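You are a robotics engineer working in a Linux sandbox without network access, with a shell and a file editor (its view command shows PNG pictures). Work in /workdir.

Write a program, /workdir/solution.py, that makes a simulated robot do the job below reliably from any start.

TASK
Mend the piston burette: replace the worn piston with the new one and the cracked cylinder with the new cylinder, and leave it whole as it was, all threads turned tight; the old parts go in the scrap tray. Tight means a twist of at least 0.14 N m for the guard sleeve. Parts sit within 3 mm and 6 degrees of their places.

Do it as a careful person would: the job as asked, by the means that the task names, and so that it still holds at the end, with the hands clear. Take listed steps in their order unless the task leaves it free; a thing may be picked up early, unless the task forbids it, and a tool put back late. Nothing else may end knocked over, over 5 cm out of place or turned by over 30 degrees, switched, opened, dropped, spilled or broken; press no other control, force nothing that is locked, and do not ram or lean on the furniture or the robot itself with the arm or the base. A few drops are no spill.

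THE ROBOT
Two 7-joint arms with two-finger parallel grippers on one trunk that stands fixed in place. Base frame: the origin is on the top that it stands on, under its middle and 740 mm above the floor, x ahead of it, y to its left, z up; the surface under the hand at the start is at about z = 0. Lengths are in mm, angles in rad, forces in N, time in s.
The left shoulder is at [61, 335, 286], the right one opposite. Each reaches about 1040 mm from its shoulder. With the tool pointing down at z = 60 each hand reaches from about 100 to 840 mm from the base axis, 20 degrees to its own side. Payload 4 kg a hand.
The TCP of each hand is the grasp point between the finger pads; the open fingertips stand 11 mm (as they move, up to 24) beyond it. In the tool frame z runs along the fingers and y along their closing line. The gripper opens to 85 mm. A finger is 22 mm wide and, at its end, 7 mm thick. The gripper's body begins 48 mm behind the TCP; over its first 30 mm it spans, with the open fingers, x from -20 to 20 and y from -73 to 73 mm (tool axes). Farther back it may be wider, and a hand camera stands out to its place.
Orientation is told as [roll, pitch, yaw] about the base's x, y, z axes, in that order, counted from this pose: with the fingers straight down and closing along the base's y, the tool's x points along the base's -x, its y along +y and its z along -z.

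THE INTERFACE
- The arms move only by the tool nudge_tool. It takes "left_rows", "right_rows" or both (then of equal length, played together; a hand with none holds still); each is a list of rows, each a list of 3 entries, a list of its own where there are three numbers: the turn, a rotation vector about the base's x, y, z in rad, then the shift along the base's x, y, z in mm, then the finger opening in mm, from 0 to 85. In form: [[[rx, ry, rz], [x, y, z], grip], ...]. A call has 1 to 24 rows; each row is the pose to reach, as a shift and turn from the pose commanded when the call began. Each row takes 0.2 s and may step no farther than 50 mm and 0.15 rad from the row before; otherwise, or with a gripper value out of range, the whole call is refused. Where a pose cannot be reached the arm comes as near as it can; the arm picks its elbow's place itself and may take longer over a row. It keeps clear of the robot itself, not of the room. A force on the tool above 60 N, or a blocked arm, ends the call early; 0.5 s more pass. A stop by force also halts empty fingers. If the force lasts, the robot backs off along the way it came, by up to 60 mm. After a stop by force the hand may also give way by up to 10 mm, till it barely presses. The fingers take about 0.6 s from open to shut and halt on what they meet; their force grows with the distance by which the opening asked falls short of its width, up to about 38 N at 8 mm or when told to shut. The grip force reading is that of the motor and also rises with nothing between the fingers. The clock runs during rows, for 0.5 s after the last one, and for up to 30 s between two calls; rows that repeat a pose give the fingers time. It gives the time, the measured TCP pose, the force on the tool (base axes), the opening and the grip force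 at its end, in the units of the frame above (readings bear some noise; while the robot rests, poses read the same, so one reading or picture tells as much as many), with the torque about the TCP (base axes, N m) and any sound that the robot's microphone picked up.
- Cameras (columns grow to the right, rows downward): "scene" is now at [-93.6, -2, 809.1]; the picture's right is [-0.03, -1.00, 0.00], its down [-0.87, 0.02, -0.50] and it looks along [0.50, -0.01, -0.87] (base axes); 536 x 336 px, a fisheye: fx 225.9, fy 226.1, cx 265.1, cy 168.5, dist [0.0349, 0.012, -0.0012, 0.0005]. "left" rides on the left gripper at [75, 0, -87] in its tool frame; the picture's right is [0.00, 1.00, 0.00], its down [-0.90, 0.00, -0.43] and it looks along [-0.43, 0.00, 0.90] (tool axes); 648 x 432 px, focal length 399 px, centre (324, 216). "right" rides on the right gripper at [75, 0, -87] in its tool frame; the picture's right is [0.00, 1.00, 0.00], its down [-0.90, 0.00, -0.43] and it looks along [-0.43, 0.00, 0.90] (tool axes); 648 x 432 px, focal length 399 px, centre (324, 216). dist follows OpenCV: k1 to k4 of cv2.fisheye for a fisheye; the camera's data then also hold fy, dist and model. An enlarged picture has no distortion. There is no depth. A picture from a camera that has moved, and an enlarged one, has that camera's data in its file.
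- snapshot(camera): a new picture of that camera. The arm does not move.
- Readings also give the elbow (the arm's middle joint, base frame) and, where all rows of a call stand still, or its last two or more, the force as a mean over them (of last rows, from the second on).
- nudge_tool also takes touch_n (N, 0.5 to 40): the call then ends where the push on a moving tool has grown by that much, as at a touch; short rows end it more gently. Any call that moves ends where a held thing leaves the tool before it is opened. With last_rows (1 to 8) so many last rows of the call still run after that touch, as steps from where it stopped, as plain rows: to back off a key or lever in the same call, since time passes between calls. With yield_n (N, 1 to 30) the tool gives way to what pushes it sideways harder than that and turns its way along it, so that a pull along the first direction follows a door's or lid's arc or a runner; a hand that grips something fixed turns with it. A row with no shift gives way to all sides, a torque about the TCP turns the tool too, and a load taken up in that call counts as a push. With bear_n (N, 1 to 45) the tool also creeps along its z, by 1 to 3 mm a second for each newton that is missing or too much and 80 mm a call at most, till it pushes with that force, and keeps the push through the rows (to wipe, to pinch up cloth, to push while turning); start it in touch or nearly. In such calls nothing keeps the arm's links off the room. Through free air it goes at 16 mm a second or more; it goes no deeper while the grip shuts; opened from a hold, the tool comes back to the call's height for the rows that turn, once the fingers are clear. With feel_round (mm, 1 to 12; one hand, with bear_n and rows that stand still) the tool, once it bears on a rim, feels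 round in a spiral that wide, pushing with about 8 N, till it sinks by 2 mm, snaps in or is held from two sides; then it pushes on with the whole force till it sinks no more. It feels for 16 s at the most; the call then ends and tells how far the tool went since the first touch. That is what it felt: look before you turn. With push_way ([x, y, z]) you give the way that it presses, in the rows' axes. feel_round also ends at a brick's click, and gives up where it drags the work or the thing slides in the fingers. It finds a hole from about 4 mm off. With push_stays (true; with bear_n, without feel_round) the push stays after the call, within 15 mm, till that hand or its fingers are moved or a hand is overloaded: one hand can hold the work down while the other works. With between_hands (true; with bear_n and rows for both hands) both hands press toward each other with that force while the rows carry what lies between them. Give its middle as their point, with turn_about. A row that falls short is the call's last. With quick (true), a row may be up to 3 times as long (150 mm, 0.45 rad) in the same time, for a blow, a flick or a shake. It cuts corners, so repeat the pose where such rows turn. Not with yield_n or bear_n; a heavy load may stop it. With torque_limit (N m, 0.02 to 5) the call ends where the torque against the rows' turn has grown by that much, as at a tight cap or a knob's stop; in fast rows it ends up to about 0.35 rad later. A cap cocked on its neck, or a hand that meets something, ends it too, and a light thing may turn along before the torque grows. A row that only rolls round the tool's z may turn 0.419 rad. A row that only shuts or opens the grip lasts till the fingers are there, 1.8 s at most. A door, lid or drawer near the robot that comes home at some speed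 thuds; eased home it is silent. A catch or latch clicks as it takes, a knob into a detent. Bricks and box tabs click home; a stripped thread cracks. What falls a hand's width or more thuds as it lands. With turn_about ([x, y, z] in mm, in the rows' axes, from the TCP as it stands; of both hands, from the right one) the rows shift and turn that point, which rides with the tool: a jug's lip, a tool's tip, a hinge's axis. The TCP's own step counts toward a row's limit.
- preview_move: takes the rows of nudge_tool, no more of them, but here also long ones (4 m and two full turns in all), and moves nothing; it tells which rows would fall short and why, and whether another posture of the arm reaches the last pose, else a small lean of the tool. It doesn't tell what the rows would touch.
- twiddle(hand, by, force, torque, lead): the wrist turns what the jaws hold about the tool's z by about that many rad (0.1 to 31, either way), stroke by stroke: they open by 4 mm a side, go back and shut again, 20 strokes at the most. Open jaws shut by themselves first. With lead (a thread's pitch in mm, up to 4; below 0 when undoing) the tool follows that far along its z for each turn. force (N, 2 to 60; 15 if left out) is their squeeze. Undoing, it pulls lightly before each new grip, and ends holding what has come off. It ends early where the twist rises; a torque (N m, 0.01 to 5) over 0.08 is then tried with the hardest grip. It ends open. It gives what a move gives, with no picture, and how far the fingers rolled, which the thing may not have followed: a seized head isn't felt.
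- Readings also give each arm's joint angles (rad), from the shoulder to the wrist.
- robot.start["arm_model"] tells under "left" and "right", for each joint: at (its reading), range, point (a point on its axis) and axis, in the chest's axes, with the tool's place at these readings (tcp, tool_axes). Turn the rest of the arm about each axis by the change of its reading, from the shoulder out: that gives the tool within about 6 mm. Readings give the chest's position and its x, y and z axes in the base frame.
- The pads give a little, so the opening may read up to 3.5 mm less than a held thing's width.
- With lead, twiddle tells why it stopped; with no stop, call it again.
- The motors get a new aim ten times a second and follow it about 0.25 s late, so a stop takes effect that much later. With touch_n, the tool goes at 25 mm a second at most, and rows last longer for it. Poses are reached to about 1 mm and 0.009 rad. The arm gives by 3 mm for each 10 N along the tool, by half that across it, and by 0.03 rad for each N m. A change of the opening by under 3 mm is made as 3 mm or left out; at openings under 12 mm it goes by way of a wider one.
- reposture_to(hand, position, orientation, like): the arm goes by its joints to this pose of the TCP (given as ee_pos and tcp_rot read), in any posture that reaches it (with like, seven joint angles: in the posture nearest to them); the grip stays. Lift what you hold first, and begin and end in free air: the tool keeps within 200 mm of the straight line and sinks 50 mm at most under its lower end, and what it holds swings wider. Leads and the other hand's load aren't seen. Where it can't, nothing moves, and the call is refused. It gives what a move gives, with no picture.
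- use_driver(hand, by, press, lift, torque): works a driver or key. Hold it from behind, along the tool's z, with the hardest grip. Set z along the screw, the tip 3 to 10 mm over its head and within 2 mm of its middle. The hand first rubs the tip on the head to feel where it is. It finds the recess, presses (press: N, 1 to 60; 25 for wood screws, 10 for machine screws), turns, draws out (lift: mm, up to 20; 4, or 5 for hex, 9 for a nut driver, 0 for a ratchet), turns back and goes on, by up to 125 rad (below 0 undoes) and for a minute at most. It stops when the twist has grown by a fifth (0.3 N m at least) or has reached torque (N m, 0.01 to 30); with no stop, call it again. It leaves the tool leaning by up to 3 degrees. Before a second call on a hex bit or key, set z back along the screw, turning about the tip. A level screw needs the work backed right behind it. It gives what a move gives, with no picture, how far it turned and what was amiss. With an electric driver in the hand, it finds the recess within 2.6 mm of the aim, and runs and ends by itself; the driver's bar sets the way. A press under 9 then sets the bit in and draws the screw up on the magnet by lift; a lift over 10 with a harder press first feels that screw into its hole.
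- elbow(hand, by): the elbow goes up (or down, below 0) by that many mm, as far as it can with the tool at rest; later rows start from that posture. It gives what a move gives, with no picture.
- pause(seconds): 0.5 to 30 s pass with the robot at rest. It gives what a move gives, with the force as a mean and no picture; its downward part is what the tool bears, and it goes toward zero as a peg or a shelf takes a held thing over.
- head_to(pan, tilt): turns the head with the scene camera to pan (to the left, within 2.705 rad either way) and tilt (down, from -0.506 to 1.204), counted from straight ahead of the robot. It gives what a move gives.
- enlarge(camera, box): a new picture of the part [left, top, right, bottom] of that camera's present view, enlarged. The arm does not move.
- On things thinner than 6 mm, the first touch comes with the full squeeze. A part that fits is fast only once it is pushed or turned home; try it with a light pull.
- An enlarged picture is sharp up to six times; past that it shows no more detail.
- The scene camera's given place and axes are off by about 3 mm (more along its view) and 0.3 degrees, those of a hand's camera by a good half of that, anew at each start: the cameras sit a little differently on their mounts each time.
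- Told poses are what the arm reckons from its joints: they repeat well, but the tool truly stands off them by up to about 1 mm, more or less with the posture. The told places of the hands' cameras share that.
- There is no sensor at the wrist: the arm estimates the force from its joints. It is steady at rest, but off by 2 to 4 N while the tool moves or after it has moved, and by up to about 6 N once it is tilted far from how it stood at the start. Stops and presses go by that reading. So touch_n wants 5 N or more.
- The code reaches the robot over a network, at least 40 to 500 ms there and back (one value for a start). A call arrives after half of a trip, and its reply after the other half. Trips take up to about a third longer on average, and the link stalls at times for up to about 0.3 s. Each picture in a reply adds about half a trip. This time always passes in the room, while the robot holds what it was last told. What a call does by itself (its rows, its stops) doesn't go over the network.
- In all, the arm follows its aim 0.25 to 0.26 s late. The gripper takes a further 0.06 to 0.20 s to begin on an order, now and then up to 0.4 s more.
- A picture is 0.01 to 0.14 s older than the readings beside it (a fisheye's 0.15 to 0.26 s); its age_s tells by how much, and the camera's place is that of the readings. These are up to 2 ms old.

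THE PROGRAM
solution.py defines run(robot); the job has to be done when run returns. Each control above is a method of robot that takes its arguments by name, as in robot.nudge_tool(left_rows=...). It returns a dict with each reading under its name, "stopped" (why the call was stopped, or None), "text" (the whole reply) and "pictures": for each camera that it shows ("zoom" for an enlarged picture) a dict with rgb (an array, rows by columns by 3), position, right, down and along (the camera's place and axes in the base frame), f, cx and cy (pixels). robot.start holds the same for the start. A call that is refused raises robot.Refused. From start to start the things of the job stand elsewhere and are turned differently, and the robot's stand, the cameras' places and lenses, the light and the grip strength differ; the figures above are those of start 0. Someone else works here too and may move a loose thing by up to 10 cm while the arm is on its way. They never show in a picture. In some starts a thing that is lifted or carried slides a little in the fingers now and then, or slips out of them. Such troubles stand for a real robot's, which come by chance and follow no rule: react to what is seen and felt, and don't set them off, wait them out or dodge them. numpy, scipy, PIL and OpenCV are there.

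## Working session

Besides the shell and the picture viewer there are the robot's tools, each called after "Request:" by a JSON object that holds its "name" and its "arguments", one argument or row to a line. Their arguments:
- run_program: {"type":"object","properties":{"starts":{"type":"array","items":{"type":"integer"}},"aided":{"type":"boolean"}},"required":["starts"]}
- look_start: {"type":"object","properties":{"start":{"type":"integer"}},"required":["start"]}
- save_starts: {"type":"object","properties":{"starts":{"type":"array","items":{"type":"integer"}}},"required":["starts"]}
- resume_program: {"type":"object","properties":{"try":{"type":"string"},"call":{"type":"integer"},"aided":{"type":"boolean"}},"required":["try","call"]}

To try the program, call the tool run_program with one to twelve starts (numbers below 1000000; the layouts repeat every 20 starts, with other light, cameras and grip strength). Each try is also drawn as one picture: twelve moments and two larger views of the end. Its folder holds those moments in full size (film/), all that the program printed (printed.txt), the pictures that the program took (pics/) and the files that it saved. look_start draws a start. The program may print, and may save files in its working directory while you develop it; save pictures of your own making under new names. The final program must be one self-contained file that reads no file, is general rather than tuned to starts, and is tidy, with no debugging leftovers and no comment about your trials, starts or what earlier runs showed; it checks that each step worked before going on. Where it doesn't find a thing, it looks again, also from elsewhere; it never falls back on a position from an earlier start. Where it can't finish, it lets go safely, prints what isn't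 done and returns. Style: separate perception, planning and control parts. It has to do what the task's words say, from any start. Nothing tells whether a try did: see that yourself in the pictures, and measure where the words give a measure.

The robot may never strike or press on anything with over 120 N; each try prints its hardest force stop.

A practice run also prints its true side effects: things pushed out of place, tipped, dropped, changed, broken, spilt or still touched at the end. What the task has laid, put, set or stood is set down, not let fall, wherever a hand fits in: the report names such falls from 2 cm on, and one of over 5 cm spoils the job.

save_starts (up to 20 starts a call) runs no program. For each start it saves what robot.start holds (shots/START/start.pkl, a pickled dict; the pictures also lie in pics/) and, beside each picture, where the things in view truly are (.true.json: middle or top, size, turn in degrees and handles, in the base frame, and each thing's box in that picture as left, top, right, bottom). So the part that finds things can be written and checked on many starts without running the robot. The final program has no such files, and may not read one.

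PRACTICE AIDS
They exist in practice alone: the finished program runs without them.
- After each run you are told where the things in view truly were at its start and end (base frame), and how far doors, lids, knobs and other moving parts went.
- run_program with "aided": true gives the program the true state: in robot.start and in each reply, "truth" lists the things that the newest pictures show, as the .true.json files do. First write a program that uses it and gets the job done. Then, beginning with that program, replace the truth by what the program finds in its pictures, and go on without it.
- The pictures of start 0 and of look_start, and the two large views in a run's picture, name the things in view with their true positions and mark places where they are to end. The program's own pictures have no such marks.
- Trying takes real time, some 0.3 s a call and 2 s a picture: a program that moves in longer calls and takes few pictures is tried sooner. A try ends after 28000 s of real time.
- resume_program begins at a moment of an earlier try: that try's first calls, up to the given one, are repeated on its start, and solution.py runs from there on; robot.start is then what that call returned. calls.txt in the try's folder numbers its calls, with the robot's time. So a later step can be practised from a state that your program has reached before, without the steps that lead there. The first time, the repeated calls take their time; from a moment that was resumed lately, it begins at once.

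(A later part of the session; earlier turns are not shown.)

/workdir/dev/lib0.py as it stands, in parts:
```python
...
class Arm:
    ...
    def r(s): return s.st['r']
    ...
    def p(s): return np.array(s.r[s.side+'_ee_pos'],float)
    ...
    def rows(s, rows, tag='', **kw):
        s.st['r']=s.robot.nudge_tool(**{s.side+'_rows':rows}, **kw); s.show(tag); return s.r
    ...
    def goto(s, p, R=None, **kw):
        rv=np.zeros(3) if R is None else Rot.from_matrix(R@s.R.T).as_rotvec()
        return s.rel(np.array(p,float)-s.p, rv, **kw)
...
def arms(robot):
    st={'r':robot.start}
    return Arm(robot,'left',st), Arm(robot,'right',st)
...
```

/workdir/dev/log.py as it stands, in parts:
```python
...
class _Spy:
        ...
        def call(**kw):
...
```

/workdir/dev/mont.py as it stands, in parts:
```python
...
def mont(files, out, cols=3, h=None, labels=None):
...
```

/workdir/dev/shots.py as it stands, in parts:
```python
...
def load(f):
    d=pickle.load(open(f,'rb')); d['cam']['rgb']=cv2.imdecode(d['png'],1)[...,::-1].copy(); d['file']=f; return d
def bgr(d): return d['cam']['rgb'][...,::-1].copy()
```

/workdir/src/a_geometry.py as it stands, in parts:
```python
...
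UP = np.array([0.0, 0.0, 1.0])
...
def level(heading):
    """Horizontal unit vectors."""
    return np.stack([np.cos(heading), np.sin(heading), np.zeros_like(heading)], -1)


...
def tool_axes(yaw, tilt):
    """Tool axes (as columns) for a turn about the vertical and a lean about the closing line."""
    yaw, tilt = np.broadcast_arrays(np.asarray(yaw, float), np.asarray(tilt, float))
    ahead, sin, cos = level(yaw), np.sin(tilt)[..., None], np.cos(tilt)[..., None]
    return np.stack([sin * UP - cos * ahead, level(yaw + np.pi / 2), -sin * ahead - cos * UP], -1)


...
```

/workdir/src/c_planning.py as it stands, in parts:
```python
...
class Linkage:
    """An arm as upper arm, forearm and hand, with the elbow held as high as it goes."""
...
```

```bash
cd /workdir; cat dev/lib0.py dev/log.py dev/shots.py dev/mont.py dev/ortho.py dev/t2.py; python3 -c "
import json
L=json.load(open('dev/layouts.json'))
for k,v in L.items():
    print(k, {n:(d['p'],d['yaw']) for n,d in v.items()})
"; nproc; free -g
```

```text
import numpy as np, cv2
from scipy.spatial.transform import Rotation as Rot
R0 = np.diag([-1.0, 1.0, -1.0])
def rot(rpy): return Rot.from_euler('xyz', rpy).as_matrix() @ R0
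def rpy(R): return Rot.from_matrix(R @ R0.T).as_euler('xyz')
def down(yaw): return rot([0,0,yaw])
class Arm:
    def __init__(s, robot, side, st):
        s.robot=robot; s.side=side; s.st=st; s.grip=min(85,st['r'][side+'_gripper_width'])
        if st['r'][side+'_grip_force']>5: s.grip=max(0,s.grip-9)
    @property
    def r(s): return s.st['r']
    @property
    def p(s): return np.array(s.r[s.side+'_ee_pos'],float)
    @property
    def R(s): return rot(s.r[s.side+'_tcp_rot'])
    def show(s, tag=''):
        r=s.r; k=s.side
        extra=[l for l in r['text'].split('\n') if not l.startswith(("stopped",'left_','right_','chest','head pan','clock',"left joints","right joints"))]
        print(tag, 't',r['clock'], r[k+'_ee_pos'], r[k+'_tcp_rot'], 'F',r[k+'_force'],'M',r[k+'_moment'],'w',r[k+'_gripper_width'],'gf',r[k+'_grip_force'],'j7',r[k+'_joint angles'][6], (r['stopped'] or '')[:70], extra)
    def rows(s, rows, tag='', **kw):
        s.st['r']=s.robot.nudge_tool(**{s.side+'_rows':rows}, **kw); s.show(tag); return s.r
    def rel(s, d=(0,0,0), rv=(0,0,0), grip=None, step=45, rstep=0.14, tag='', hold=0, **kw):
        if grip is not None: s.grip=grip
        d=np.array(d,float); rv=np.array(rv,float)
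        n=int(max(1,np.ceil(np.linalg.norm(d)/step),np.ceil(np.linalg.norm(rv)/rstep)))
        if n+hold>24:
            k=int(np.ceil(n/(24-hold)))
            for i in range(k): s.rel(d/k,rv/k,None,step,rstep,tag,hold,**kw)
            return s.r
        rows=[[(rv*i/n).tolist(),(d*i/n).tolist(),float(s.grip)] for i in range(1,n+1)]
        rows+= [rows[-1]]*hold
        return s.rows(rows,tag,**kw)
    def goto(s, p, R=None, **kw):
        rv=np.zeros(3) if R is None else Rot.from_matrix(R@s.R.T).as_rotvec()
        return s.rel(np.array(p,float)-s.p, rv, **kw)
    def call(s, name, tag='', **kw):
        s.st['r']=getattr(s.robot,name)(**kw); s.show(tag or name); return s.r
def arms(robot):
    st={'r':robot.start}
    return Arm(robot,'left',st), Arm(robot,'right',st)
def tr(r):
    for t in r.get('truth',[]):
        if t['name'] not in('scrap','burette leaflet','scrap tray'): print('    ',t['name'],t['centre'],t['size'],t['yaw'],t['tilt'],t['foot_top_z'])
def zoom(robot,box=(216,108,432,324),names=None,cam='left'):
    r=robot.enlarge(camera=cam,box=list(box))
    for t in r.get('truth',[]):
        if names and any(n in t['name'] for n in names): print('    ',t['name'],t['centre'],t['yaw'],t['tilt'],t['foot_top_z'])

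# ---- development-only wrapper: logs readings and saves pictures with the truth
import pickle as _pickle, time as _time
class _Spy:
    def __init__(s, robot, verbose=True):
        s._r=robot; s.start=robot.start; s.Refused=robot.Refused; s.n=0; s.verbose=verbose; s.truth={}; s.last=robot.start; s.tag=''
        s._note(robot.start)
    def _note(s,r):
        for t in r.get('truth',[]) or []: s.truth[t['name']]=t
    def __getattr__(s,name):
        fn=getattr(s._r,name)
        def call(**kw):
            s.n+=1
            r=fn(**kw); s._note(r)
            if name in('snapshot','enlarge'):
                p=list(r['pictures'].values())[0]
                meta={k:v for k,v in p.items() if k!='rgb'}
                ok,png=cv2.imencode('.png',np.ascontiguousarray(p['rgb'][...,::-1]))
                _pickle.dump(dict(cam=meta,png=png,kw=kw,truth=r.get('truth'),known=dict(s.truth),tag=s.tag,read={k:v for k,v in s.last.items() if k not in('pictures','text','truth','arm_model')}),open(f'shot{s.n:04d}.pkl','wb'))
                if s.verbose: print(f'  #{s.n} {name} {kw.get("camera")}')
            elif name=='preview_move':
                if s.verbose and 'every row' not in r['text']: print(f'  #{s.n} preview', r['text'][:200])
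            else:
                s.last=r
                side=kw.get('hand') or ('left' if 'left_rows' in kw else 'right')
                extra=[l[:170] for l in r['text'].split('\n') if not l.startswith(('left_','right_','chest','head pan','clock','left joints','right joints'))]
                opts={k:v for k,v in kw.items() if not k.endswith('rows') and k!='hand'}
                n=len(kw.get(side+'_rows',[]))
                if s.verbose: print(f"  #{s.n} {name[:5]} {side[0]}{n} {opts or ''} t{r['clock']} {r[side+'_ee_pos']} {r[side+'_tcp_rot']} F{r[side+'_force']} Mz{r[side+'_moment'][2]} w{r[side+'_gripper_width']} g{r[side+'_grip_force']} j7 {r[side+'_joint angles'][6]} el{[round(v) for v in r[side+'_elbow']]}", *extra)
            return r
        return call
import pickle, glob, cv2, numpy as np, os
def load(f):
    d=pickle.load(open(f,'rb')); d['cam']['rgb']=cv2.imdecode(d['png'],1)[...,::-1].copy(); d['file']=f; return d
def bgr(d): return d['cam']['rgb'][...,::-1].copy()
import sys, cv2, numpy as np, os
def mont(files, out, cols=3, h=None, labels=None):
    ims=[cv2.imread(f) if isinstance(f,str) else f for f in files]
    if h: ims=[cv2.resize(i,(int(i.shape[1]*h/i.shape[0]),h),interpolation=cv2.INTER_AREA if h<i.shape[0] else cv2.INTER_CUBIC) for i in ims]
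    for k,(i,f) in enumerate(zip(ims,files)):
        l=labels[k] if labels else (os.path.basename(f)[:-4] if isinstance(f,str) else str(k))
        cv2.putText(i,l,(5,18),0,0.6,(0,255,255),2)
    rows=[ims[k:k+cols] for k in range(0,len(ims),cols)]
    W=max(sum(i.shape[1] for i in r) for r in rows); H=sum(max(i.shape[0] for i in r) for r in rows)
    o=np.zeros((H,W,3),np.uint8); y=0
    for r in rows:
        x=0
        for i in r: o[y:y+i.shape[0],x:x+i.shape[1]]=i; x+=i.shape[1]
        y+=max(i.shape[0] for i in r)
    cv2.imwrite(out,o)
if __name__=='__main__':
    mont(sys.argv[3:],'/workdir/pics/m.png',int(sys.argv[1]),int(sys.argv[2]) or None)
import pickle, numpy as np, cv2, sys
sys.path.insert(0,'/workdir/dev')
from mont import mont
def proj(c,P):
    d=P-c['position']; x=d@c['right']; y=d@c['down']; z=d@c['along']
    if c.get('model')=='fisheye':
        r=np.hypot(x,y); th=np.arctan2(r,z); k=c['dist']
        td=th*(1+k[0]*th**2+k[1]*th**4+k[2]*th**6+k[3]*th**8)
        return c['cx']+c['f']*td*x/r, c['cy']+c['fy']*td*y/r
    return c['cx']+c['f']*x/z, c['cy']+c['f']*y/z
ims=[];labs=[]
for i in [0,13,3,4,19,11]:
    s=pickle.load(open(f'shots/{i}/start.pkl','rb')); c=s['pictures']['scene']
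    xs=np.arange(1000,-300,-2.5); ys=np.arange(900,-700,-2.5)
    X,Y=np.meshgrid(xs,ys,indexing='ij'); P=np.stack([X,Y,0*X],-1)
    u,v=proj(c,P); o=cv2.remap(c['rgb'][...,::-1].copy(),u.astype('f4'),v.astype('f4'),cv2.INTER_LINEAR)
    for x in range(-200,1000,200): r=int((1000-x)/2.5); cv2.line(o,(0,r),(640,r),(0,200,0),1); cv2.putText(o,str(x),(2,r-2),0,0.4,(0,255,0),1)
    for y in range(-600,900,200): r=int((900-y)/2.5); cv2.line(o,(r,0),(r,520),(0,200,0),1); cv2.putText(o,str(y),(r+2,510),0,0.4,(0,255,0),1)
    ims.append(o); labs.append(str(i))
mont(ims,'pics/m.png',3,None,labs)
for i in range(20):
    s=pickle.load(open(f'shots/{i}/start.pkl','rb')); print(i,s['left_elbow'],s['left_joint angles'],s['right_elbow'],s['right_joint angles']) if i in(0,4,10,19) else 0
def run(robot):
    robot=_Spy(robot,False)
    L,R=arms(robot)
    for A,sg in((L,1),(R,-1)):
        lk=Linkage(robot.start['arm_model'][A.side],np.array(robot.start['chest position']))
        def rep():
            e,w,roll,sl=lk.posture(A.p,A.R); pass
        A.show=lambda tag='':None
        rep()
        roll=lk.roll_sign*A.r[A.side+'_joint angles'][6]
        A.goto([A.p[0],A.p[1],450])
        A.goto([420,sg*330,470],down(1.7*np.sign(roll)))
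        rep()
        A.call('elbow',hand=A.side,by=200); rep()
    robot.head_to(pan=0.0,tilt=1.15)
    s=robot.snapshot(camera='scene')
    robot.enlarge(camera='scene',box=[125,20,405,300])
    for v in (60,135,210):
        for u in (130,205,280):
            robot.enlarge(camera='scene',box=[u-10,v-5,u+85,v+90])
    robot.snapshot(camera='left'); robot.snapshot(camera='right')
    print(robot.truth.get('new piston',{}).get('centre'))
0 {'new piston': ([307.0, -88.0, 13.0], -18.0), 'new cylinder': ([246.0, 267.0, 35.0], 38.0), 'guard sleeve': ([208.0, 0.0, 92.0], -90.0), 'burette leaflet': ([455.0, -45.0, 133.0], -90.0), 'scrap tray': ([218.0, -250.0, 14.0], -90.0), 'valve head': ([208.0, 0.0, 125.0], -90.0)}
1 {'new cylinder': ([282.0, 216.0, 35.0], -93.0), 'guard sleeve': ([308.0, 0.0, 92.0], -90.0), 'burette leaflet': ([570.0, 53.0, 133.0], -87.0), 'scrap tray': ([318.0, -250.0, 14.0], -90.0), 'new piston': ([181.0, 200.0, 13.0], -121.0), 'valve head': ([308.0, 0.0, 125.0], -90.0)}
2 {'new cylinder': ([208.0, 219.0, 35.0], -1.0), 'guard sleeve': ([158.0, 50.0, 92.0], -90.0), 'burette leaflet': ([465.0, -87.0, 133.0], -71.0), 'scrap tray': ([168.0, -200.0, 14.0], -90.0), 'new piston': ([118.0, 211.0, 13.0], -4.0), 'valve head': ([158.0, 50.0, 125.0], -90.0)}
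3 {'new piston': ([191.0, 291.0, 13.0], -46.0), 'new cylinder': ([17.0, 160.0, 35.0], -56.0), 'guard sleeve': ([208.0, 100.0, 92.0], -90.0), 'burette leaflet': ([424.0, -15.0, 133.0], -96.0), 'scrap tray': ([218.0, -150.0, 14.0], -90.0), 'valve head': ([208.0, 100.0, 125.0], -90.0)}
4 {'new piston': ([243.0, 28.0, 13.0], -145.0), 'new cylinder': ([567.0, 61.0, 35.0], -18.0), 'guard sleeve': ([550.0, -42.0, 92.0], 0.0), 'burette leaflet': ([470.0, 262.0, 133.0], 2.0), 'valve head': ([550.0, -42.0, 125.0], 0.0)}
5 {'new cylinder': ([304.0, 155.0, 35.0], -66.0), 'guard sleeve': ([208.0, 100.0, 92.0], -90.0), 'burette leaflet': ([462.0, 128.0, 133.0], -93.0), 'scrap tray': ([218.0, -150.0, 14.0], -90.0), 'new piston': ([141.0, 191.0, 13.0], -168.0), 'valve head': ([208.0, 100.0, 125.0], -90.0)}
6 {'new piston': ([114.0, 253.0, 13.0], 7.0), 'new cylinder': ([353.0, 92.0, 35.0], -57.0), 'guard sleeve': ([208.0, 100.0, 92.0], -90.0), 'burette leaflet': ([523.0, 44.0, 133.0], -98.0), 'scrap tray': ([218.0, -150.0, 14.0], -90.0), 'valve head': ([208.0, 100.0, 125.0], -90.0)}
7 {'new piston': ([338.0, 169.0, 13.0], 166.0), 'new cylinder': ([190.0, 290.0, 35.0], -118.0), 'guard sleeve': ([208.0, 0.0, 92.0], -90.0), 'burette leaflet': ([508.0, 76.0, 133.0], -92.0), 'scrap tray': ([218.0, -250.0, 14.0], -90.0), 'valve head': ([208.0, 0.0, 125.0], -90.0)}
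8 {'new cylinder': ([179.0, 335.0, 35.0], -125.0), 'guard sleeve': ([258.0, 100.0, 92.0], -90.0), 'burette leaflet': ([528.0, 135.0, 133.0], -79.0), 'scrap tray': ([268.0, -150.0, 14.0], -90.0), 'new piston': ([302.0, 190.0, 13.0], -27.0), 'valve head': ([258.0, 100.0, 125.0], -90.0)}
9 {'new cylinder': ([269.0, 224.0, 35.0], -170.0), 'guard sleeve': ([258.0, 50.0, 92.0], -90.0), 'burette leaflet': ([462.0, 133.0, 133.0], -86.0), 'scrap tray': ([268.0, -200.0, 14.0], -90.0), 'new piston': ([166.0, 166.0, 13.0], -49.0), 'valve head': ([258.0, 50.0, 125.0], -90.0)}
10 {'new cylinder': ([29.0, 247.0, 35.0], -148.0), 'guard sleeve': ([158.0, 150.0, 92.0], -90.0), 'burette leaflet': ([446.0, 125.0, 133.0], -76.0), 'scrap tray': ([168.0, -100.0, 14.0], -90.0), 'new piston': ([233.0, 234.0, 13.0], -32.0), 'valve head': ([158.0, 150.0, 125.0], -90.0)}
11 {'new piston': ([364.0, 244.0, 13.0], -164.0), 'new cylinder': ([205.0, 361.0, 35.0], -41.0), 'guard sleeve': ([208.0, 150.0, 92.0], -90.0), 'burette leaflet': ([544.0, 215.0, 133.0], -82.0), 'scrap tray': ([218.0, -100.0, 14.0], -90.0), 'valve head': ([208.0, 150.0, 125.0], -90.0)}
12 {'new piston': ([386.0, 218.0, 13.0], -88.0), 'new cylinder': ([184.0, 208.0, 35.0], 137.0), 'guard sleeve': ([258.0, 50.0, 92.0], -90.0), 'burette leaflet': ([557.0, 57.0, 133.0], -79.0), 'scrap tray': ([268.0, -200.0, 14.0], -90.0), 'valve head': ([258.0, 50.0, 125.0], -90.0)}
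13 {'new piston': ([4.0, 403.0, 13.0], -37.0), 'new cylinder': ([246.0, 268.0, 35.0], 155.0), 'guard sleeve': ([158.0, 200.0, 92.0], -90.0), 'burette leaflet': ([448.0, 133.0, 133.0], -71.0), 'scrap tray': ([168.0, -50.0, 14.0], -90.0), 'valve head': ([158.0, 200.0, 125.0], -90.0)}
14 {'new piston': ([314.0, 71.0, 13.0], -9.0), 'new cylinder': ([226.0, 225.0, 35.0], -118.0), 'guard sleeve': ([208.0, 0.0, 92.0], -90.0), 'burette leaflet': ([498.0, -70.0, 133.0], -91.0), 'scrap tray': ([218.0, -250.0, 14.0], -90.0), 'valve head': ([208.0, 0.0, 125.0], -90.0)}
15 {'new piston': ([367.0, 246.0, 13.0], -126.0), 'new cylinder': ([240.0, 11.0, 35.0], 85.0), 'valve head': ([308.0, 0.0, 125.0], -90.0), 'guard sleeve': ([308.0, 0.0, 92.0], -90.0), 'burette leaflet': ([590.0, -18.0, 133.0], -82.0), 'scrap tray': ([318.0, -250.0, 14.0], -90.0)}
16 {'new cylinder': ([333.0, 212.0, 35.0], 71.0), 'valve head': ([308.0, 0.0, 125.0], -90.0), 'guard sleeve': ([308.0, 0.0, 92.0], -90.0), 'burette leaflet': ([549.0, 1.0, 133.0], -84.0), 'scrap tray': ([318.0, -250.0, 14.0], -90.0), 'new piston': ([227.0, 100.0, 13.0], -40.0)}
17 {'new cylinder': ([245.0, 404.0, 35.0], -52.0), 'guard sleeve': ([208.0, 150.0, 92.0], -90.0), 'burette leaflet': ([466.0, 272.0, 133.0], -74.0), 'scrap tray': ([218.0, -100.0, 14.0], -90.0), 'new piston': ([193.0, 267.0, 13.0], -95.0), 'valve head': ([208.0, 150.0, 125.0], -90.0)}
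18 {'new piston': ([316.0, -62.0, 13.0], -9.0), 'new cylinder': ([243.0, 266.0, 35.0], -2.0), 'guard sleeve': ([208.0, 0.0, 92.0], -90.0), 'burette leaflet': ([546.0, -47.0, 133.0], -79.0), 'scrap tray': ([218.0, -250.0, 14.0], -90.0), 'valve head': ([208.0, 0.0, 125.0], -90.0)}
19 {'new piston': ([426.0, 66.0, 13.0], 9.0), 'new cylinder': ([553.0, 56.0, 35.0], 43.0), 'valve head': ([550.0, -42.0, 125.0], 0.0), 'guard sleeve': ([550.0, -42.0, 92.0], 0.0), 'burette leaflet': ([673.0, 231.0, 133.0], 2.0)}
2
               total        used        free      shared  buff/cache   available
Mem:               3           0           3           0           0           3
Swap:              0           0           0
```

```bash
cd /workdir; cat > dev/v2.py <<'E'
import sys; sys.path.insert(0,'/workdir/dev')
from shots import *; from mont import mont
fs=[]
for s in (20,23,24,30,33,35):
    f=glob.glob(f'runs/0*_start{s}/**/shot0009.pkl',recursive=True)
    f=[x for x in f if '019_' in x or '020_' in x][0]; fs.append(bgr(load(f)))
mont(fs,'pics/m.png',3,None,['20','23','24','30','33','35'])
E
python3 dev/v2.py; ls runs/019_start20 runs/006_start0 runs/006_start0/pics runs/012_start0/pics runs/009_start0/pics runs/010_start0/pics runs/003_start0/pics; cat shots/0/pics/*scene.true.json | head -80
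```

```text
runs/003_start0/pics:
000_left.json
000_left.png
000_right.json
000_right.png
000_scene.json
000_scene.png
003_left.json
003_left.png
006_left.json
006_left.png
007_zoom.json
007_zoom.png
010_left.json
010_left.png
011_zoom.json
011_zoom.png
016_left.json
016_left.png
017_zoom.json
017_zoom.png
019_scene.json
019_scene.png

runs/006_start0:
calls.txt
film
film.png
pics
printed.txt
solution.py

runs/006_start0/pics:
018_left.json
018_left.png
021_left.json
021_left.png
023_left.json
023_left.png
025_left.json
025_left.png
028_left.json
028_left.png

runs/009_start0/pics:
048_zoom.json
048_zoom.png
055_zoom.json
055_zoom.png
061_zoom.json
061_zoom.png
066_zoom.json
066_zoom.png
075_zoom.json
075_zoom.png
079_zoom.json
079_zoom.png

runs/010_start0/pics:
080_zoom.json
080_zoom.png
082_zoom.json
082_zoom.png
091_zoom.json
091_zoom.png
095_zoom.json
095_zoom.png
101_zoom.json
101_zoom.png
104_zoom.json
104_zoom.png
107_zoom.json
107_zoom.png

runs/012_start0/pics:
109_zoom.json
109_zoom.png
121_zoom.json
121_zoom.png
126_zoom.json
126_zoom.png
129_zoom.json
129_zoom.png
132_zoom.json
132_zoom.png
134_zoom.json
134_zoom.png
136_zoom.json
136_zoom.png
138_zoom.json
138_zoom.png

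runs/019_start20:
calls.txt
film
film.png
pics
printed.txt
shot0008.pkl
shot0009.pkl
shot0010.pkl
shot0011.pkl
shot0012.pkl
shot0013.pkl
shot0014.pkl
shot0015.pkl
shot0016.pkl
shot0017.pkl
shot0018.pkl
shot0019.pkl
shot0020.pkl
solution.py
{"time_s": 0.0, "things": [{"name": "new cylinder", "centre": [246.0, 267.0, 35.0], "size": [26.0, 26.0, 70.0], "yaw": 38.0, "tilt": 0, "foot_top_z": [0.0, 70.0], "box": [186, 187, 198, 200]}, {"name": "guard sleeve", "centre": [208.0, 0.0, 92.0], "size": [50.0, 50.0, 89.0], "yaw": -90.0, "tilt": 0, "foot_top_z": [47.0, 136.0], "box": [253, 184, 269, 207]}, {"name": "scrap", "top": [218.0, -250.0, 4.0], "size": [144.0, 114.0], "yaw": -90.0}, {"name": "burette leaflet", "centre": [455.0, -45.0, 133.0], "size": [420.0, 193.0, 265.0], "yaw": -90.0, "tilt": 0, "foot_top_z": [0.0, 265.0], "box": [212, 97, 332, 171]}, {"name": "scrap tray", "centre": [218.0, -250.0, 14.0], "size": [150.0, 120.0, 28.0], "yaw": -90.0, "tilt": 0, "foot_top_z": [0.0, 28.0], "box": [306, 184, 348, 216]}]}
```

View /workdir/pics/m.png

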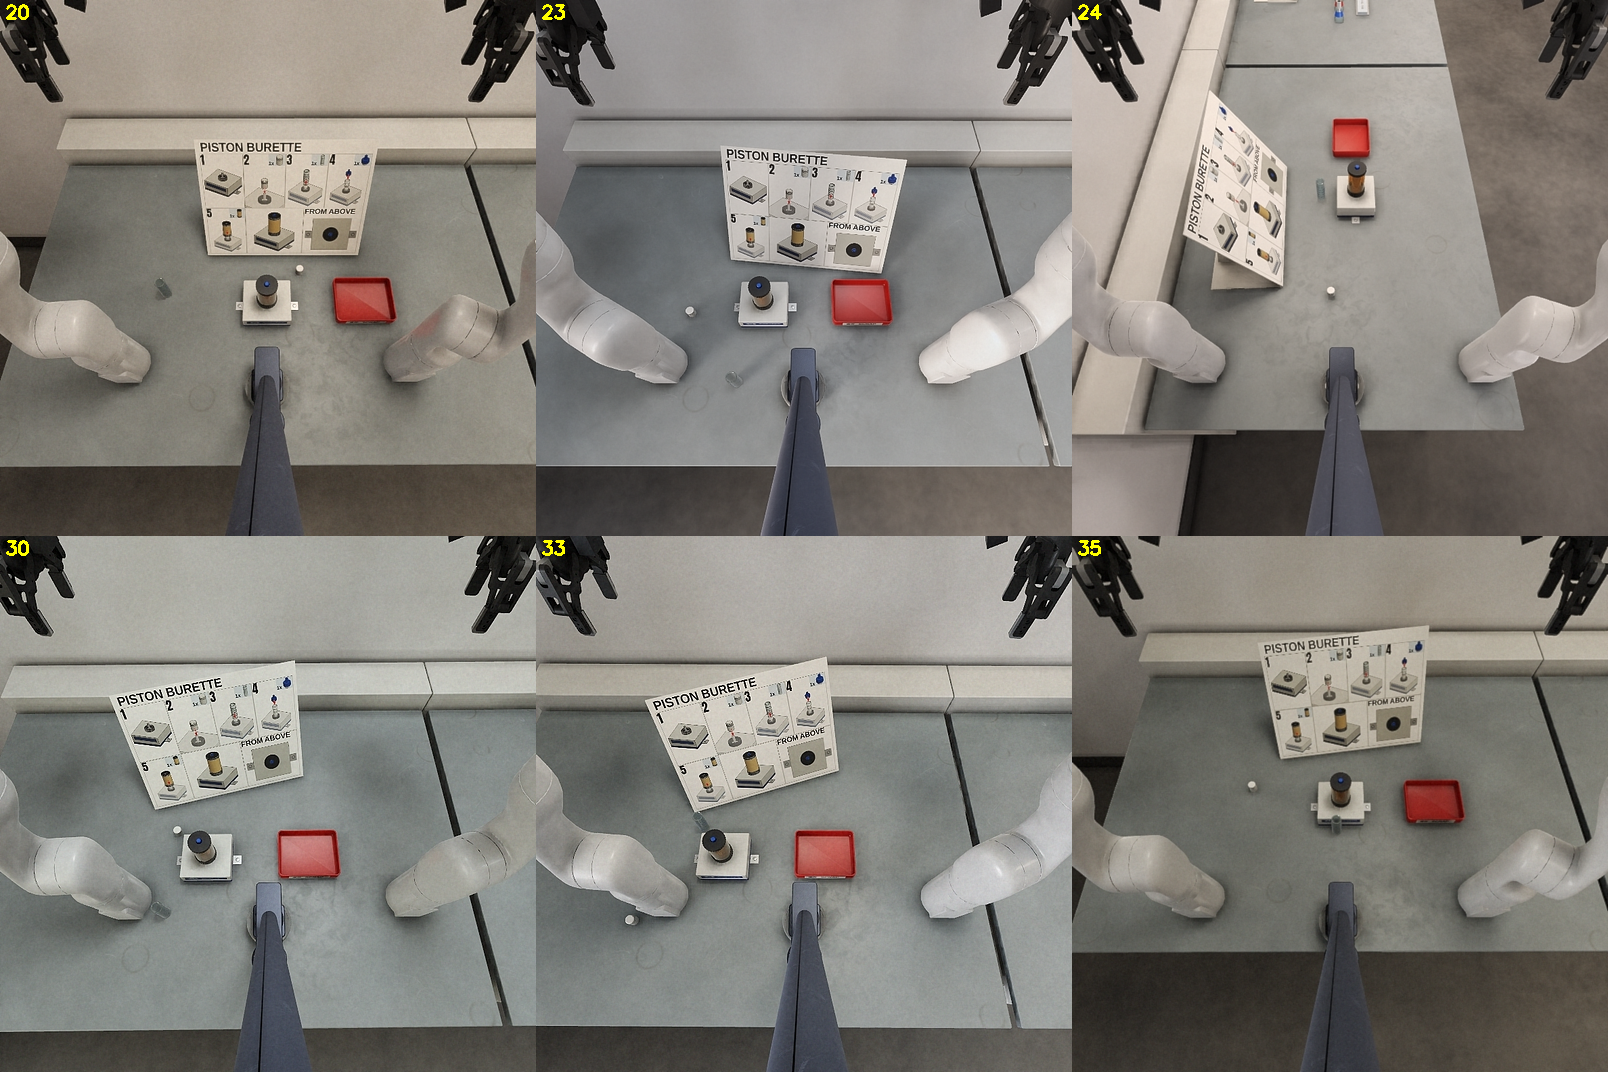

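```bash
cd /workdir; python3 dev/mont.py 3 400 runs/003_start0/pics/007_zoom.png runs/003_start0/pics/011_zoom.png runs/003_start0/pics/017_zoom.png runs/006_start0/pics/021_left.png runs/009_start0/pics/048_zoom.png runs/009_start0/pics/055_zoom.png runs/009_start0/pics/061_zoom.png runs/009_start0/pics/066_zoom.png runs/009_start0/pics/075_zoom.png runs/010_start0/pics/082_zoom.png runs/012_start0/pics/109_zoom.png runs/012_start0/pics/126_zoom.png
```

```text
(no output)
```

View /workdir/pics/m.png

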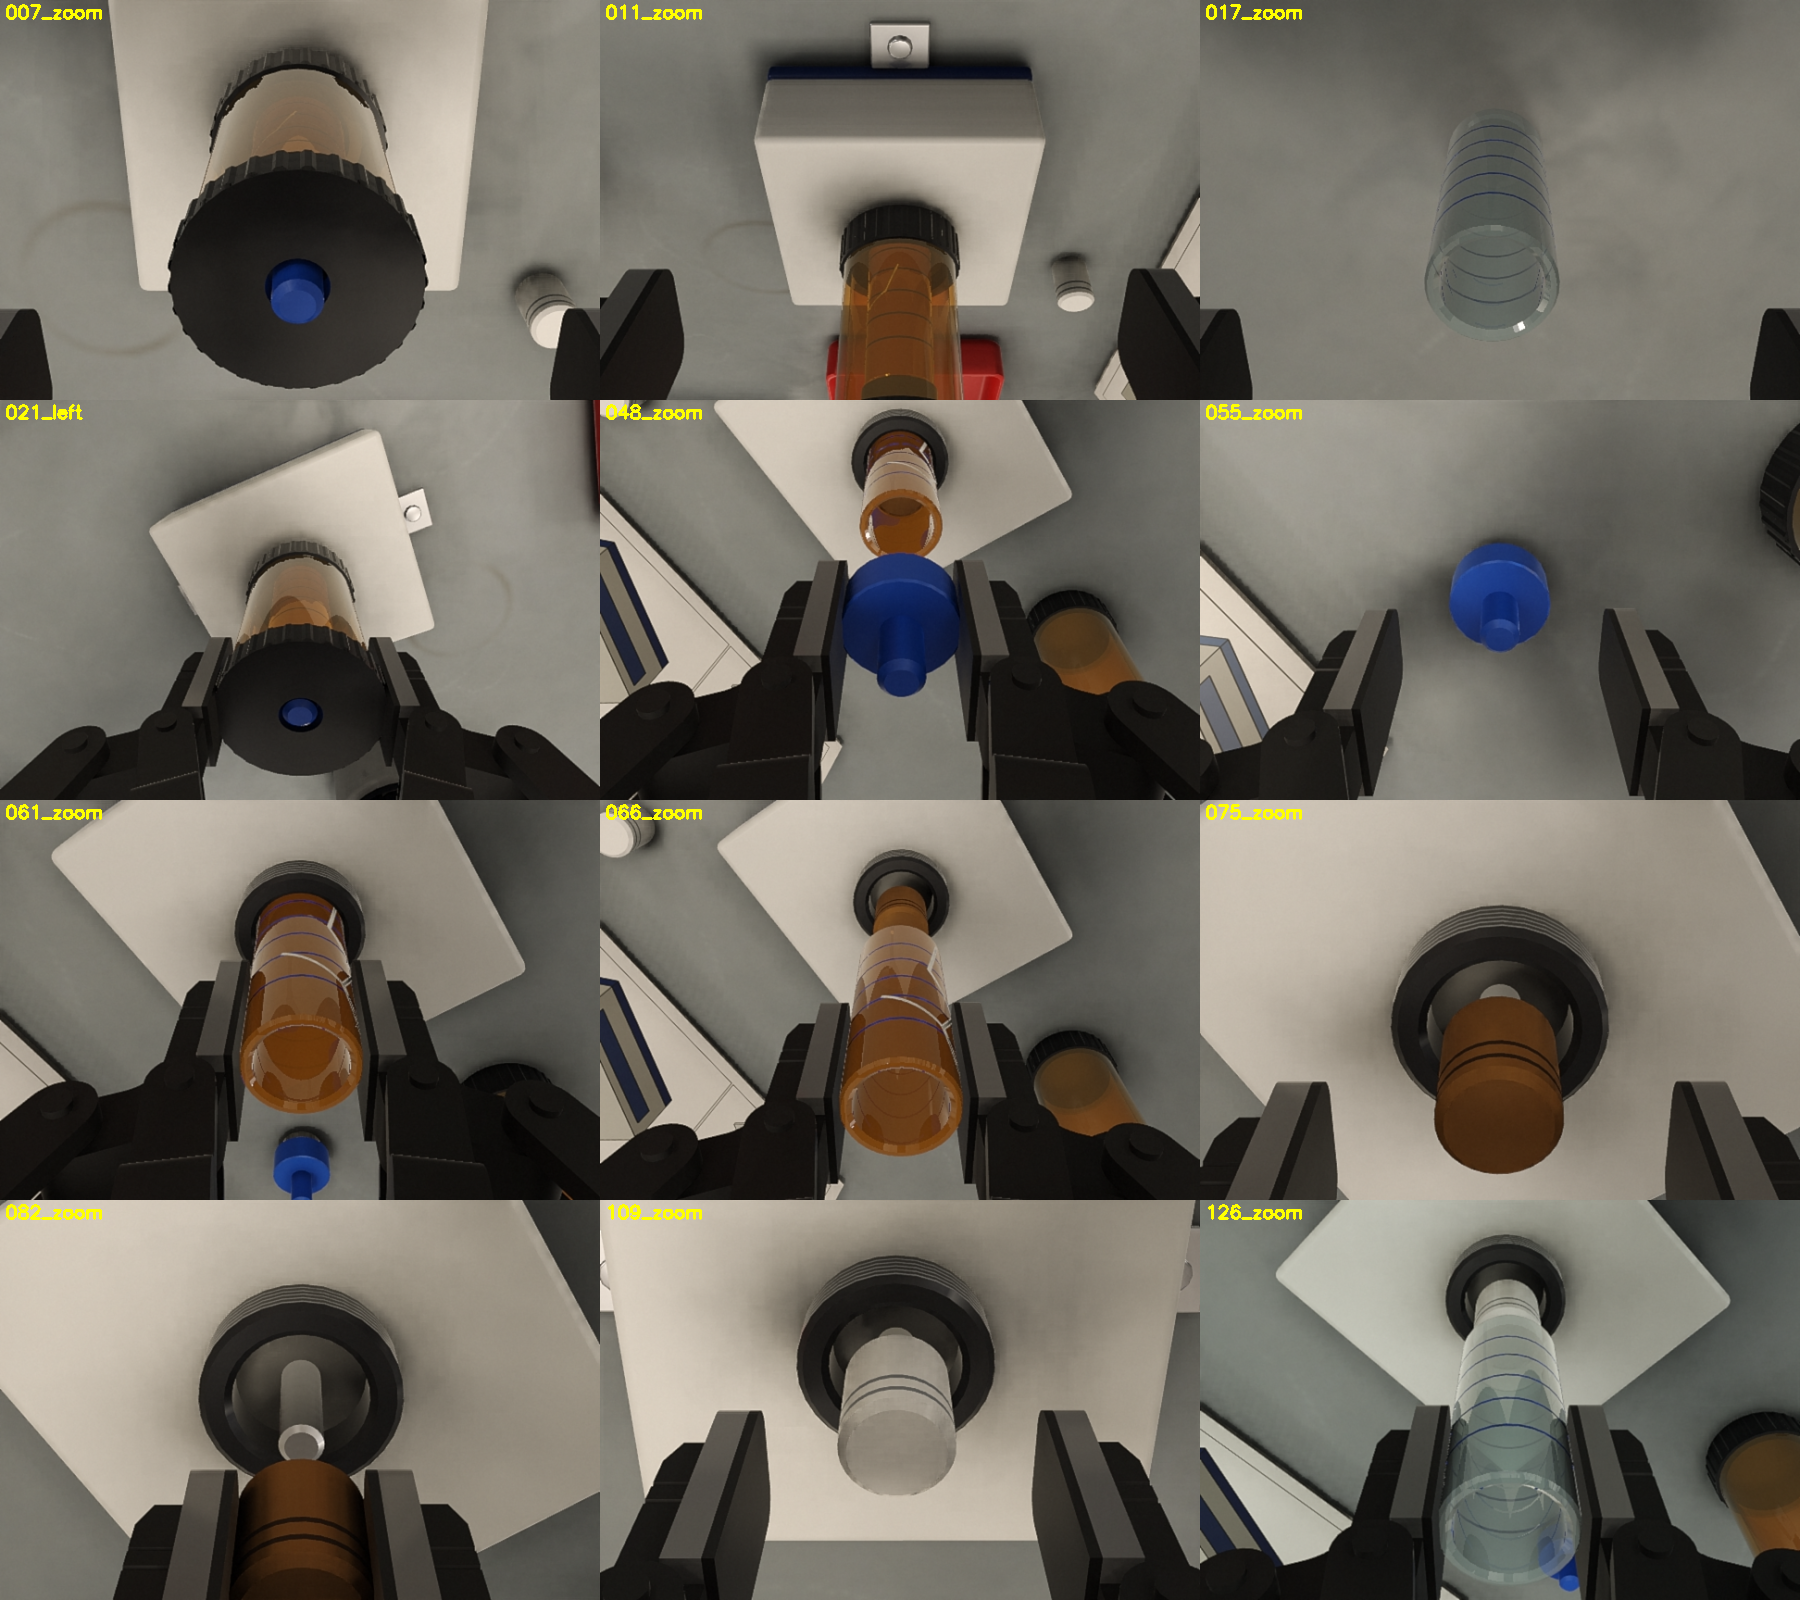

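```bash
cd /workdir; python3 - <<'E'
import pickle, numpy as np
s=pickle.load(open('shots/13/start.pkl','rb'))
m=s['arm_model']['left']
for k,v in m.items(): print(k, np.round(np.array(v,float),3).tolist())
print({k:v for k,v in s.items() if k not in('pictures','arm_model','text','truth')})
print({k:v for k,v in s['pictures']['left'].items() if k!='rgb'})
E
cat > dev/t3.py <<'E'
def run(robot):
    robot=_Spy(robot,False)
    L,R=arms(robot)
    def rep(A,tag=''):
        print(tag,A.side,A.r[A.side+'_ee_pos'],A.r[A.side+'_joint angles'],A.r[A.side+'_elbow'],[l[:150] for l in A.r['text'].split('\n') if 'reach' in l or 'stop' in l])
    def go(A,p,y0,y1,t0,t1,n):
        p0=A.p
        P=[(p0+(np.array(p)-p0)*i/n, tool_axes(y0+(y1-y0)*i/n,t0+(t1-t0)*i/n)) for i in range(1,n+1)]
        follow(A,P)
    def follow(A,P,k=12):
        for j in range(0,len(P),k):
            A.rows([[Rot.from_matrix(R_@A.R.T).as_rotvec().tolist(),(q-A.p).tolist(),40.] for q,R_ in P[j:j+k]]); rep(A)
    for A,sg in ((L,1),(R,-1)):
        lk=Linkage(robot.start['arm_model'][A.side],np.array(robot.start['chest position']))
        print(lk.hand,lk.upper,lk.fore)
        A.show=lambda tag='':None
        roll=lk.roll_sign*A.r[A.side+'_joint angles'][6]
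        A.goto([A.p[0],A.p[1],430])
        go(A,[540,sg*335,600],0,np.pi*np.sign(roll),0,0.9,30)
        A.call('elbow',hand=A.side,by=200); rep(A,'elbow')
    robot.head_to(pan=0.0,tilt=1.15)
    robot.enlarge(camera='scene',box=[125,20,405,300])
    # swing the left arm outwards, then bring the tool in
    S=np.array([61,335,0.]); az=2.1
    def pol(r,a,z): return S+r*level(np.array(a))+z*UP
    n=30
    follow(L,[(pol(479-100*i/n,az*i/n,600-300*i/n),tool_axes(np.pi+az*i/n,0.9-0.9*i/n)) for i in range(1,n+1)])
    n=24
    follow(L,[(pol(379-270*i/n,az,300-200*i/n),tool_axes(np.pi+az,-0.75*i/n)) for i in range(1,n+1)],4)
    robot.snapshot(camera='left')
    follow(L,[(np.array([4,403,100-7*i]),tool_axes(np.pi+az,-0.75)) for i in range(1,6)],5)
    robot.snapshot(camera='left'); robot.snapshot(camera='scene')
    follow(L,[(pol(109+270*i/n,az,100+200*i/n),tool_axes(np.pi+az,-0.75+0.75*i/n)) for i in range(1,n+1)],4)
E
cat src/a_geometry.py src/c_planning.py dev/lib0.py dev/log.py dev/t3.py > solution.py
```

```text
at [-0.164, 0.159, 0.449, 1.485, -0.068, 1.514, -2.53]
range [[-3.054, 3.054], [-2.199, 2.199], [-3.054, 3.054], [0.035, 2.531], [-3.054, 3.054], [-2.042, 2.042], [-3.054, 3.054]]
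point [[60.0, 330.0, -128.3], [59.1, 335.3, 0.0], [90.9, 347.0, 207.8], [127.4, 347.2, 415.1], [301.4, 461.5, 402.7], [388.0, 522.1, 396.6], [388.0, 522.0, 229.1]]
axis [[0.0, 0.0, -1.0], [-0.163, 0.987, 0.0], [0.156, 0.026, 0.987], [-0.57, 0.819, 0.069], [0.817, 0.573, -0.057], [-0.574, 0.819, 0.001], [-0.001, 0.0, -1.0]]
slides [0.0, 0.0, 0.0, 0.0, 0.0, 0.0, 0.0]
tcp [387.9, 522.0, 87.1]
tool_axes [[-1.0, 0.0, 0.001], [0.0, 1.0, 0.0], [-0.001, 0.0, -1.0]]
{'stopped': None, 'clock': 0.0, 'left_ee_pos': [387.7, 522.1, 372.8], 'left_tcp_rot': [0.0, 0.001, 0.0], 'left_force': [0.0, 0.1, 0.0], 'left_moment': [-0.01, 0.01, 0.0], 'left_gripper_width': 85.1, 'left_grip_force': 0.0, 'left_joint angles': [-0.164, 0.159, 0.449, 1.485, -0.068, 1.513, -2.529], 'left_elbow': [126.9, 346.9, 701.1], 'right_ee_pos': [375.1, 24.7, 340.6], 'right_tcp_rot': [0.0, -0.002, 0.002], 'right_force': [0.0, 0.0, 0.0], 'right_moment': [0.02, -0.01, -0.02], 'right_gripper_width': 85.1, 'right_grip_force': 0.2, 'right_joint angles': [0.855, 0.391, 0.019, 1.258, -0.005, 1.492, 2.307], 'right_elbow': [170.0, -212.0, 675.2], 'chest position': [-0.2, -0.1, 285.8], 'chest axes': [[1.0, 0.0004, 0.0], [-0.0004, 1.0, 0.0], [0.0, 0.0, 1.0]], 'head pan, tilt': [0.318, 1.201]}
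{'position': array([313.6, 521.8, 460.4]), 'right': array([-8.0e-04,  1.0e+00, -1.9e-03]), 'down': array([0.903 , 0.0015, 0.4296]), 'along': array([ 0.4296, -0.0014, -0.903 ]), 'f': 398.7, 'cx': 324.0, 'cy': 216.0, 'age_s': 0.119}
```

Request:
{"name": "run_program", "arguments": {
  "starts": [33],
  "aided": true
}}

```text
start 33: the program crashed; ended at 41 s after 26 calls; force stops 0; side effects: none; picture: runs/021_start33/film.png
truly, at the start (base frame, mm): new piston middle [4.0, 403.0, 13.0], turned -37.0 degrees; new cylinder middle [246.0, 268.0, 35.0], turned 155.0 degrees; guard sleeve middle [158.0, 200.0, 92.0], turned -90.0 degrees; scrap top [168.0, -50.0, 4.0], turned -90.0 degrees; burette leaflet middle [448.0, 133.0, 133.0], turned -71.0 degrees; scrap tray middle [168.0, -50.0, 14.0], turned -90.0 degrees
truly, at the end (base frame, mm): new piston middle [4.0, 403.0, 13.0], turned -37.0 degrees; new cylinder middle [246.0, 268.0, 35.0], turned 155.0 degrees; valve head middle [158.0, 200.0, 125.0], turned -90.0 degrees; guard sleeve middle [158.0, 200.0, 92.0], turned -90.0 degrees; scrap top [168.0, -50.0, 4.0], turned -90.0 degrees
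0, 700.7] []
elbow right [539.6, -335.1, 599.3] [0.197, -0.161, 0.169, 1.438, 0.049, 0.962, -0.019] [-4.2, -348.0, 700.7] ['right hand out of reach, approached as far as the arm can: row 1']
 left [353.5, 661.5, 479.3] [-0.054, -0.119, 0.7, 1.534, 0.11, 1.155, -0.082] [14.0, 334.0, 704.1] []
 left [16.5, 731.5, 359.6] [-0.604, 0.143, 1.248, 1.642, -0.164, 1.274, 0.19] [108.9, 376.0, 701.0] []
 left [-129.4, 662.4, 300.5] [-1.171, 0.353, 1.262, 1.686, -0.34, 1.363, 0.386] [110.0, 473.2, 679.0] []
 left [-107.7, 623.1, 266.4] [-1.169, 0.374, 1.26, 1.796, -0.323, 1.361, 0.422] [112.9, 480.9, 675.1] []
 left [-84.0, 584.3, 233.0] [-1.197, 0.414, 1.229, 1.899, -0.314, 1.358, 0.45] [114.9, 495.9, 668.9] []
 left [-62.7, 546.0, 200.7] [-1.232, 0.48, 1.194, 2.0, -0.316, 1.34, 0.496] [117.1, 521.1, 656.0] []
 left [-39.2, 506.8, 166.2] [-1.3, 0.559, 1.126, 2.108, -0.335, 1.297, 0.562] [112.0, 551.9, 639.1] []
 left [-16.8, 467.8, 133.5] [-1.354, 0.679, 1.065, 2.204, -0.37, 1.243, 0.639] [109.0, 594.2, 609.9] []
 left [5.8, 429.0, 100.1] [-1.435, 0.812, 0.963, 2.29, -0.424, 1.162, 0.71] [94.1, 637.1, 572.0] []
 left [3.9, 403.0, 65.2] [-1.525, 0.901, 0.887, 2.361, -0.496, 1.009, 0.805] [66.8, 663.1, 543.0] []
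Traceback (most recent call last):
  File "solution.py", line 224, in run
    follow(L,[(pol(109+270*i/n,az,100+200*i/n),tool_axes(np.pi+az,-0.75+0.75*i/n)) for i in range(1,n+1)],4)
    ~~~~~~^^^^^^^^^^^^^^^^^^^^^^^^^^^^^^^^^^^^^^^^^^^^^^^^^^^^^^^^^^^^^^^^^^^^^^^^^^^^^^^^^^^^^^^^^^^^^^^^^^
  File "solution.py", line 203, in follow
    A.rows([[Rot.from_matrix(R_@A.R.T).as_rotvec().tolist(),(q-A.p).tolist(),40.] for q,R_ in P[j:j+k]]); rep(A)
    ~~~~~~^^^^^^^^^^^^^^^^^^^^^^^^^^^^^^^^^^^^^^^^^^^^^^^^^^^^^^^^^^^^^^^^^^^^^^^^^^^^^^^^^^^^^^^^^^^^^^
  File "solution.py", line 134, in rows
    s.st['r']=s.robot.nudge_tool(**{s.side+'_rows':rows}, **kw); s.show(tag); return s.r
              ~~~~~~~~~~~~~~~~~~^^^^^^^^^^^^^^^^^^^^^^^^^^^^^^^
  File "solution.py", line 174, in call
    r=fn(**kw); s._note(r)
Refused: row 1 steps farther than a row can; nothing moved
```

```bash
cd /workdir; head -12 runs/021_start33/printed.txt; ls runs/021_start33/pics; python3 dev/mont.py 3 430 runs/021_start33/pics/*zoom.png runs/021_start33/pics/02*left.png
```

```text
309.50016155084637 420.7807742756316 314.48529377381067
 left [492.7, 490.7, 497.4] [0.024, 0.442, 0.326, 0.745, 0.246, 1.977, -1.513] [242.1, 330.9, 665.1] []
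 left [523.8, 387.4, 567.3] [0.298, 0.01, 0.098, 1.257, 0.52, 1.372, -0.803] [66.9, 333.9, 706.9] []
 left [539.9, 335.6, 600.0] [0.34, -0.166, 0.272, 1.436, 0.106, 0.969, -0.068] [-1.9, 358.0, 700.9] []
elbow left [539.8, 335.7, 599.9] [0.34, -0.166, 0.272, 1.436, 0.106, 0.969, -0.07] [-1.9, 358.0, 700.9] ['left hand out of reach, approached as far as the arm can: row 1']
309.5005492725336 420.79188442744476 314.44563918108327
 right [441.0, -117.0, 497.8] [0.445, 0.321, 0.325, 0.927, -0.489, 1.939, 1.581] [184.0, -277.1, 683.9] []
 right [507.2, -262.3, 567.0] [0.298, -0.051, 0.452, 1.318, -0.478, 1.344, 0.766] [43.9, -340.9, 705.9] []
 right [539.7, -335.2, 599.2] [0.197, -0.161, 0.169, 1.438, 0.047, 0.962, -0.021] [-4.2, -348.0, 700.7] []
elbow right [539.6, -335.1, 599.3] [0.197, -0.161, 0.169, 1.438, 0.049, 0.962, -0.019] [-4.2, -348.0, 700.7] ['right hand out of reach, approached as far as the arm can: row 1']
 left [353.5, 661.5, 479.3] [-0.054, -0.119, 0.7, 1.534, 0.11, 1.155, -0.082] [14.0, 334.0, 704.1] []
 left [16.5, 731.5, 359.6] [-0.604, 0.143, 1.248, 1.642, -0.164, 1.274, 0.19] [108.9, 376.0, 701.0] []
000_left.json
000_left.png
000_right.json
000_right.png
000_scene.json
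000_scene.png
015_zoom.json
015_zoom.png
027_left.json
027_left.png
030_left.json
030_left.png
031_scene.json
031_scene.png
```

View /workdir/pics/m.png

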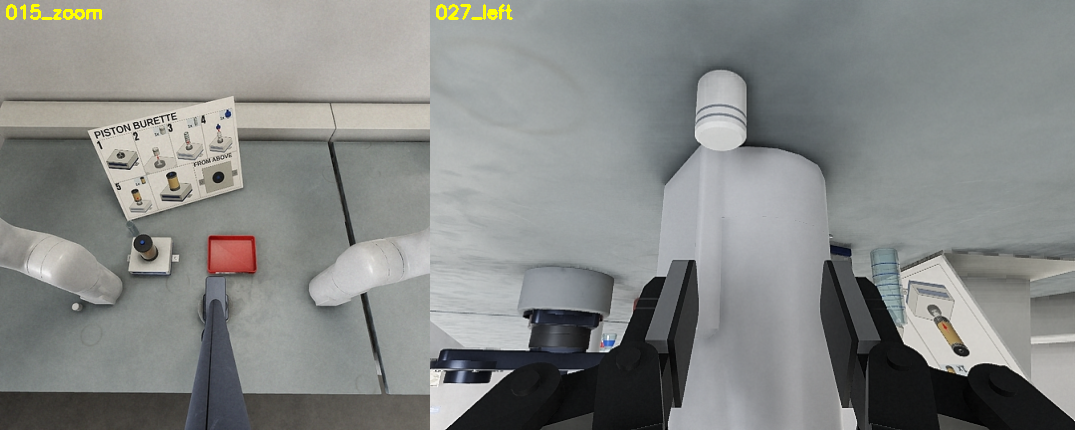

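```bash
cd /workdir; ls runs/021_start33/film; python3 dev/mont.py 2 520 $(ls runs/021_start33/film/*.png | sed -n '3p;12p;13p;14p')
```

```text
00_0s.png
01_7s.png
02_7s.png
03_15s.png
04_21s.png
05_28s.png
06_28s.png
07_34s.png
08_41s.png
09_41s.png
10_41s.png
11_41s.png
```

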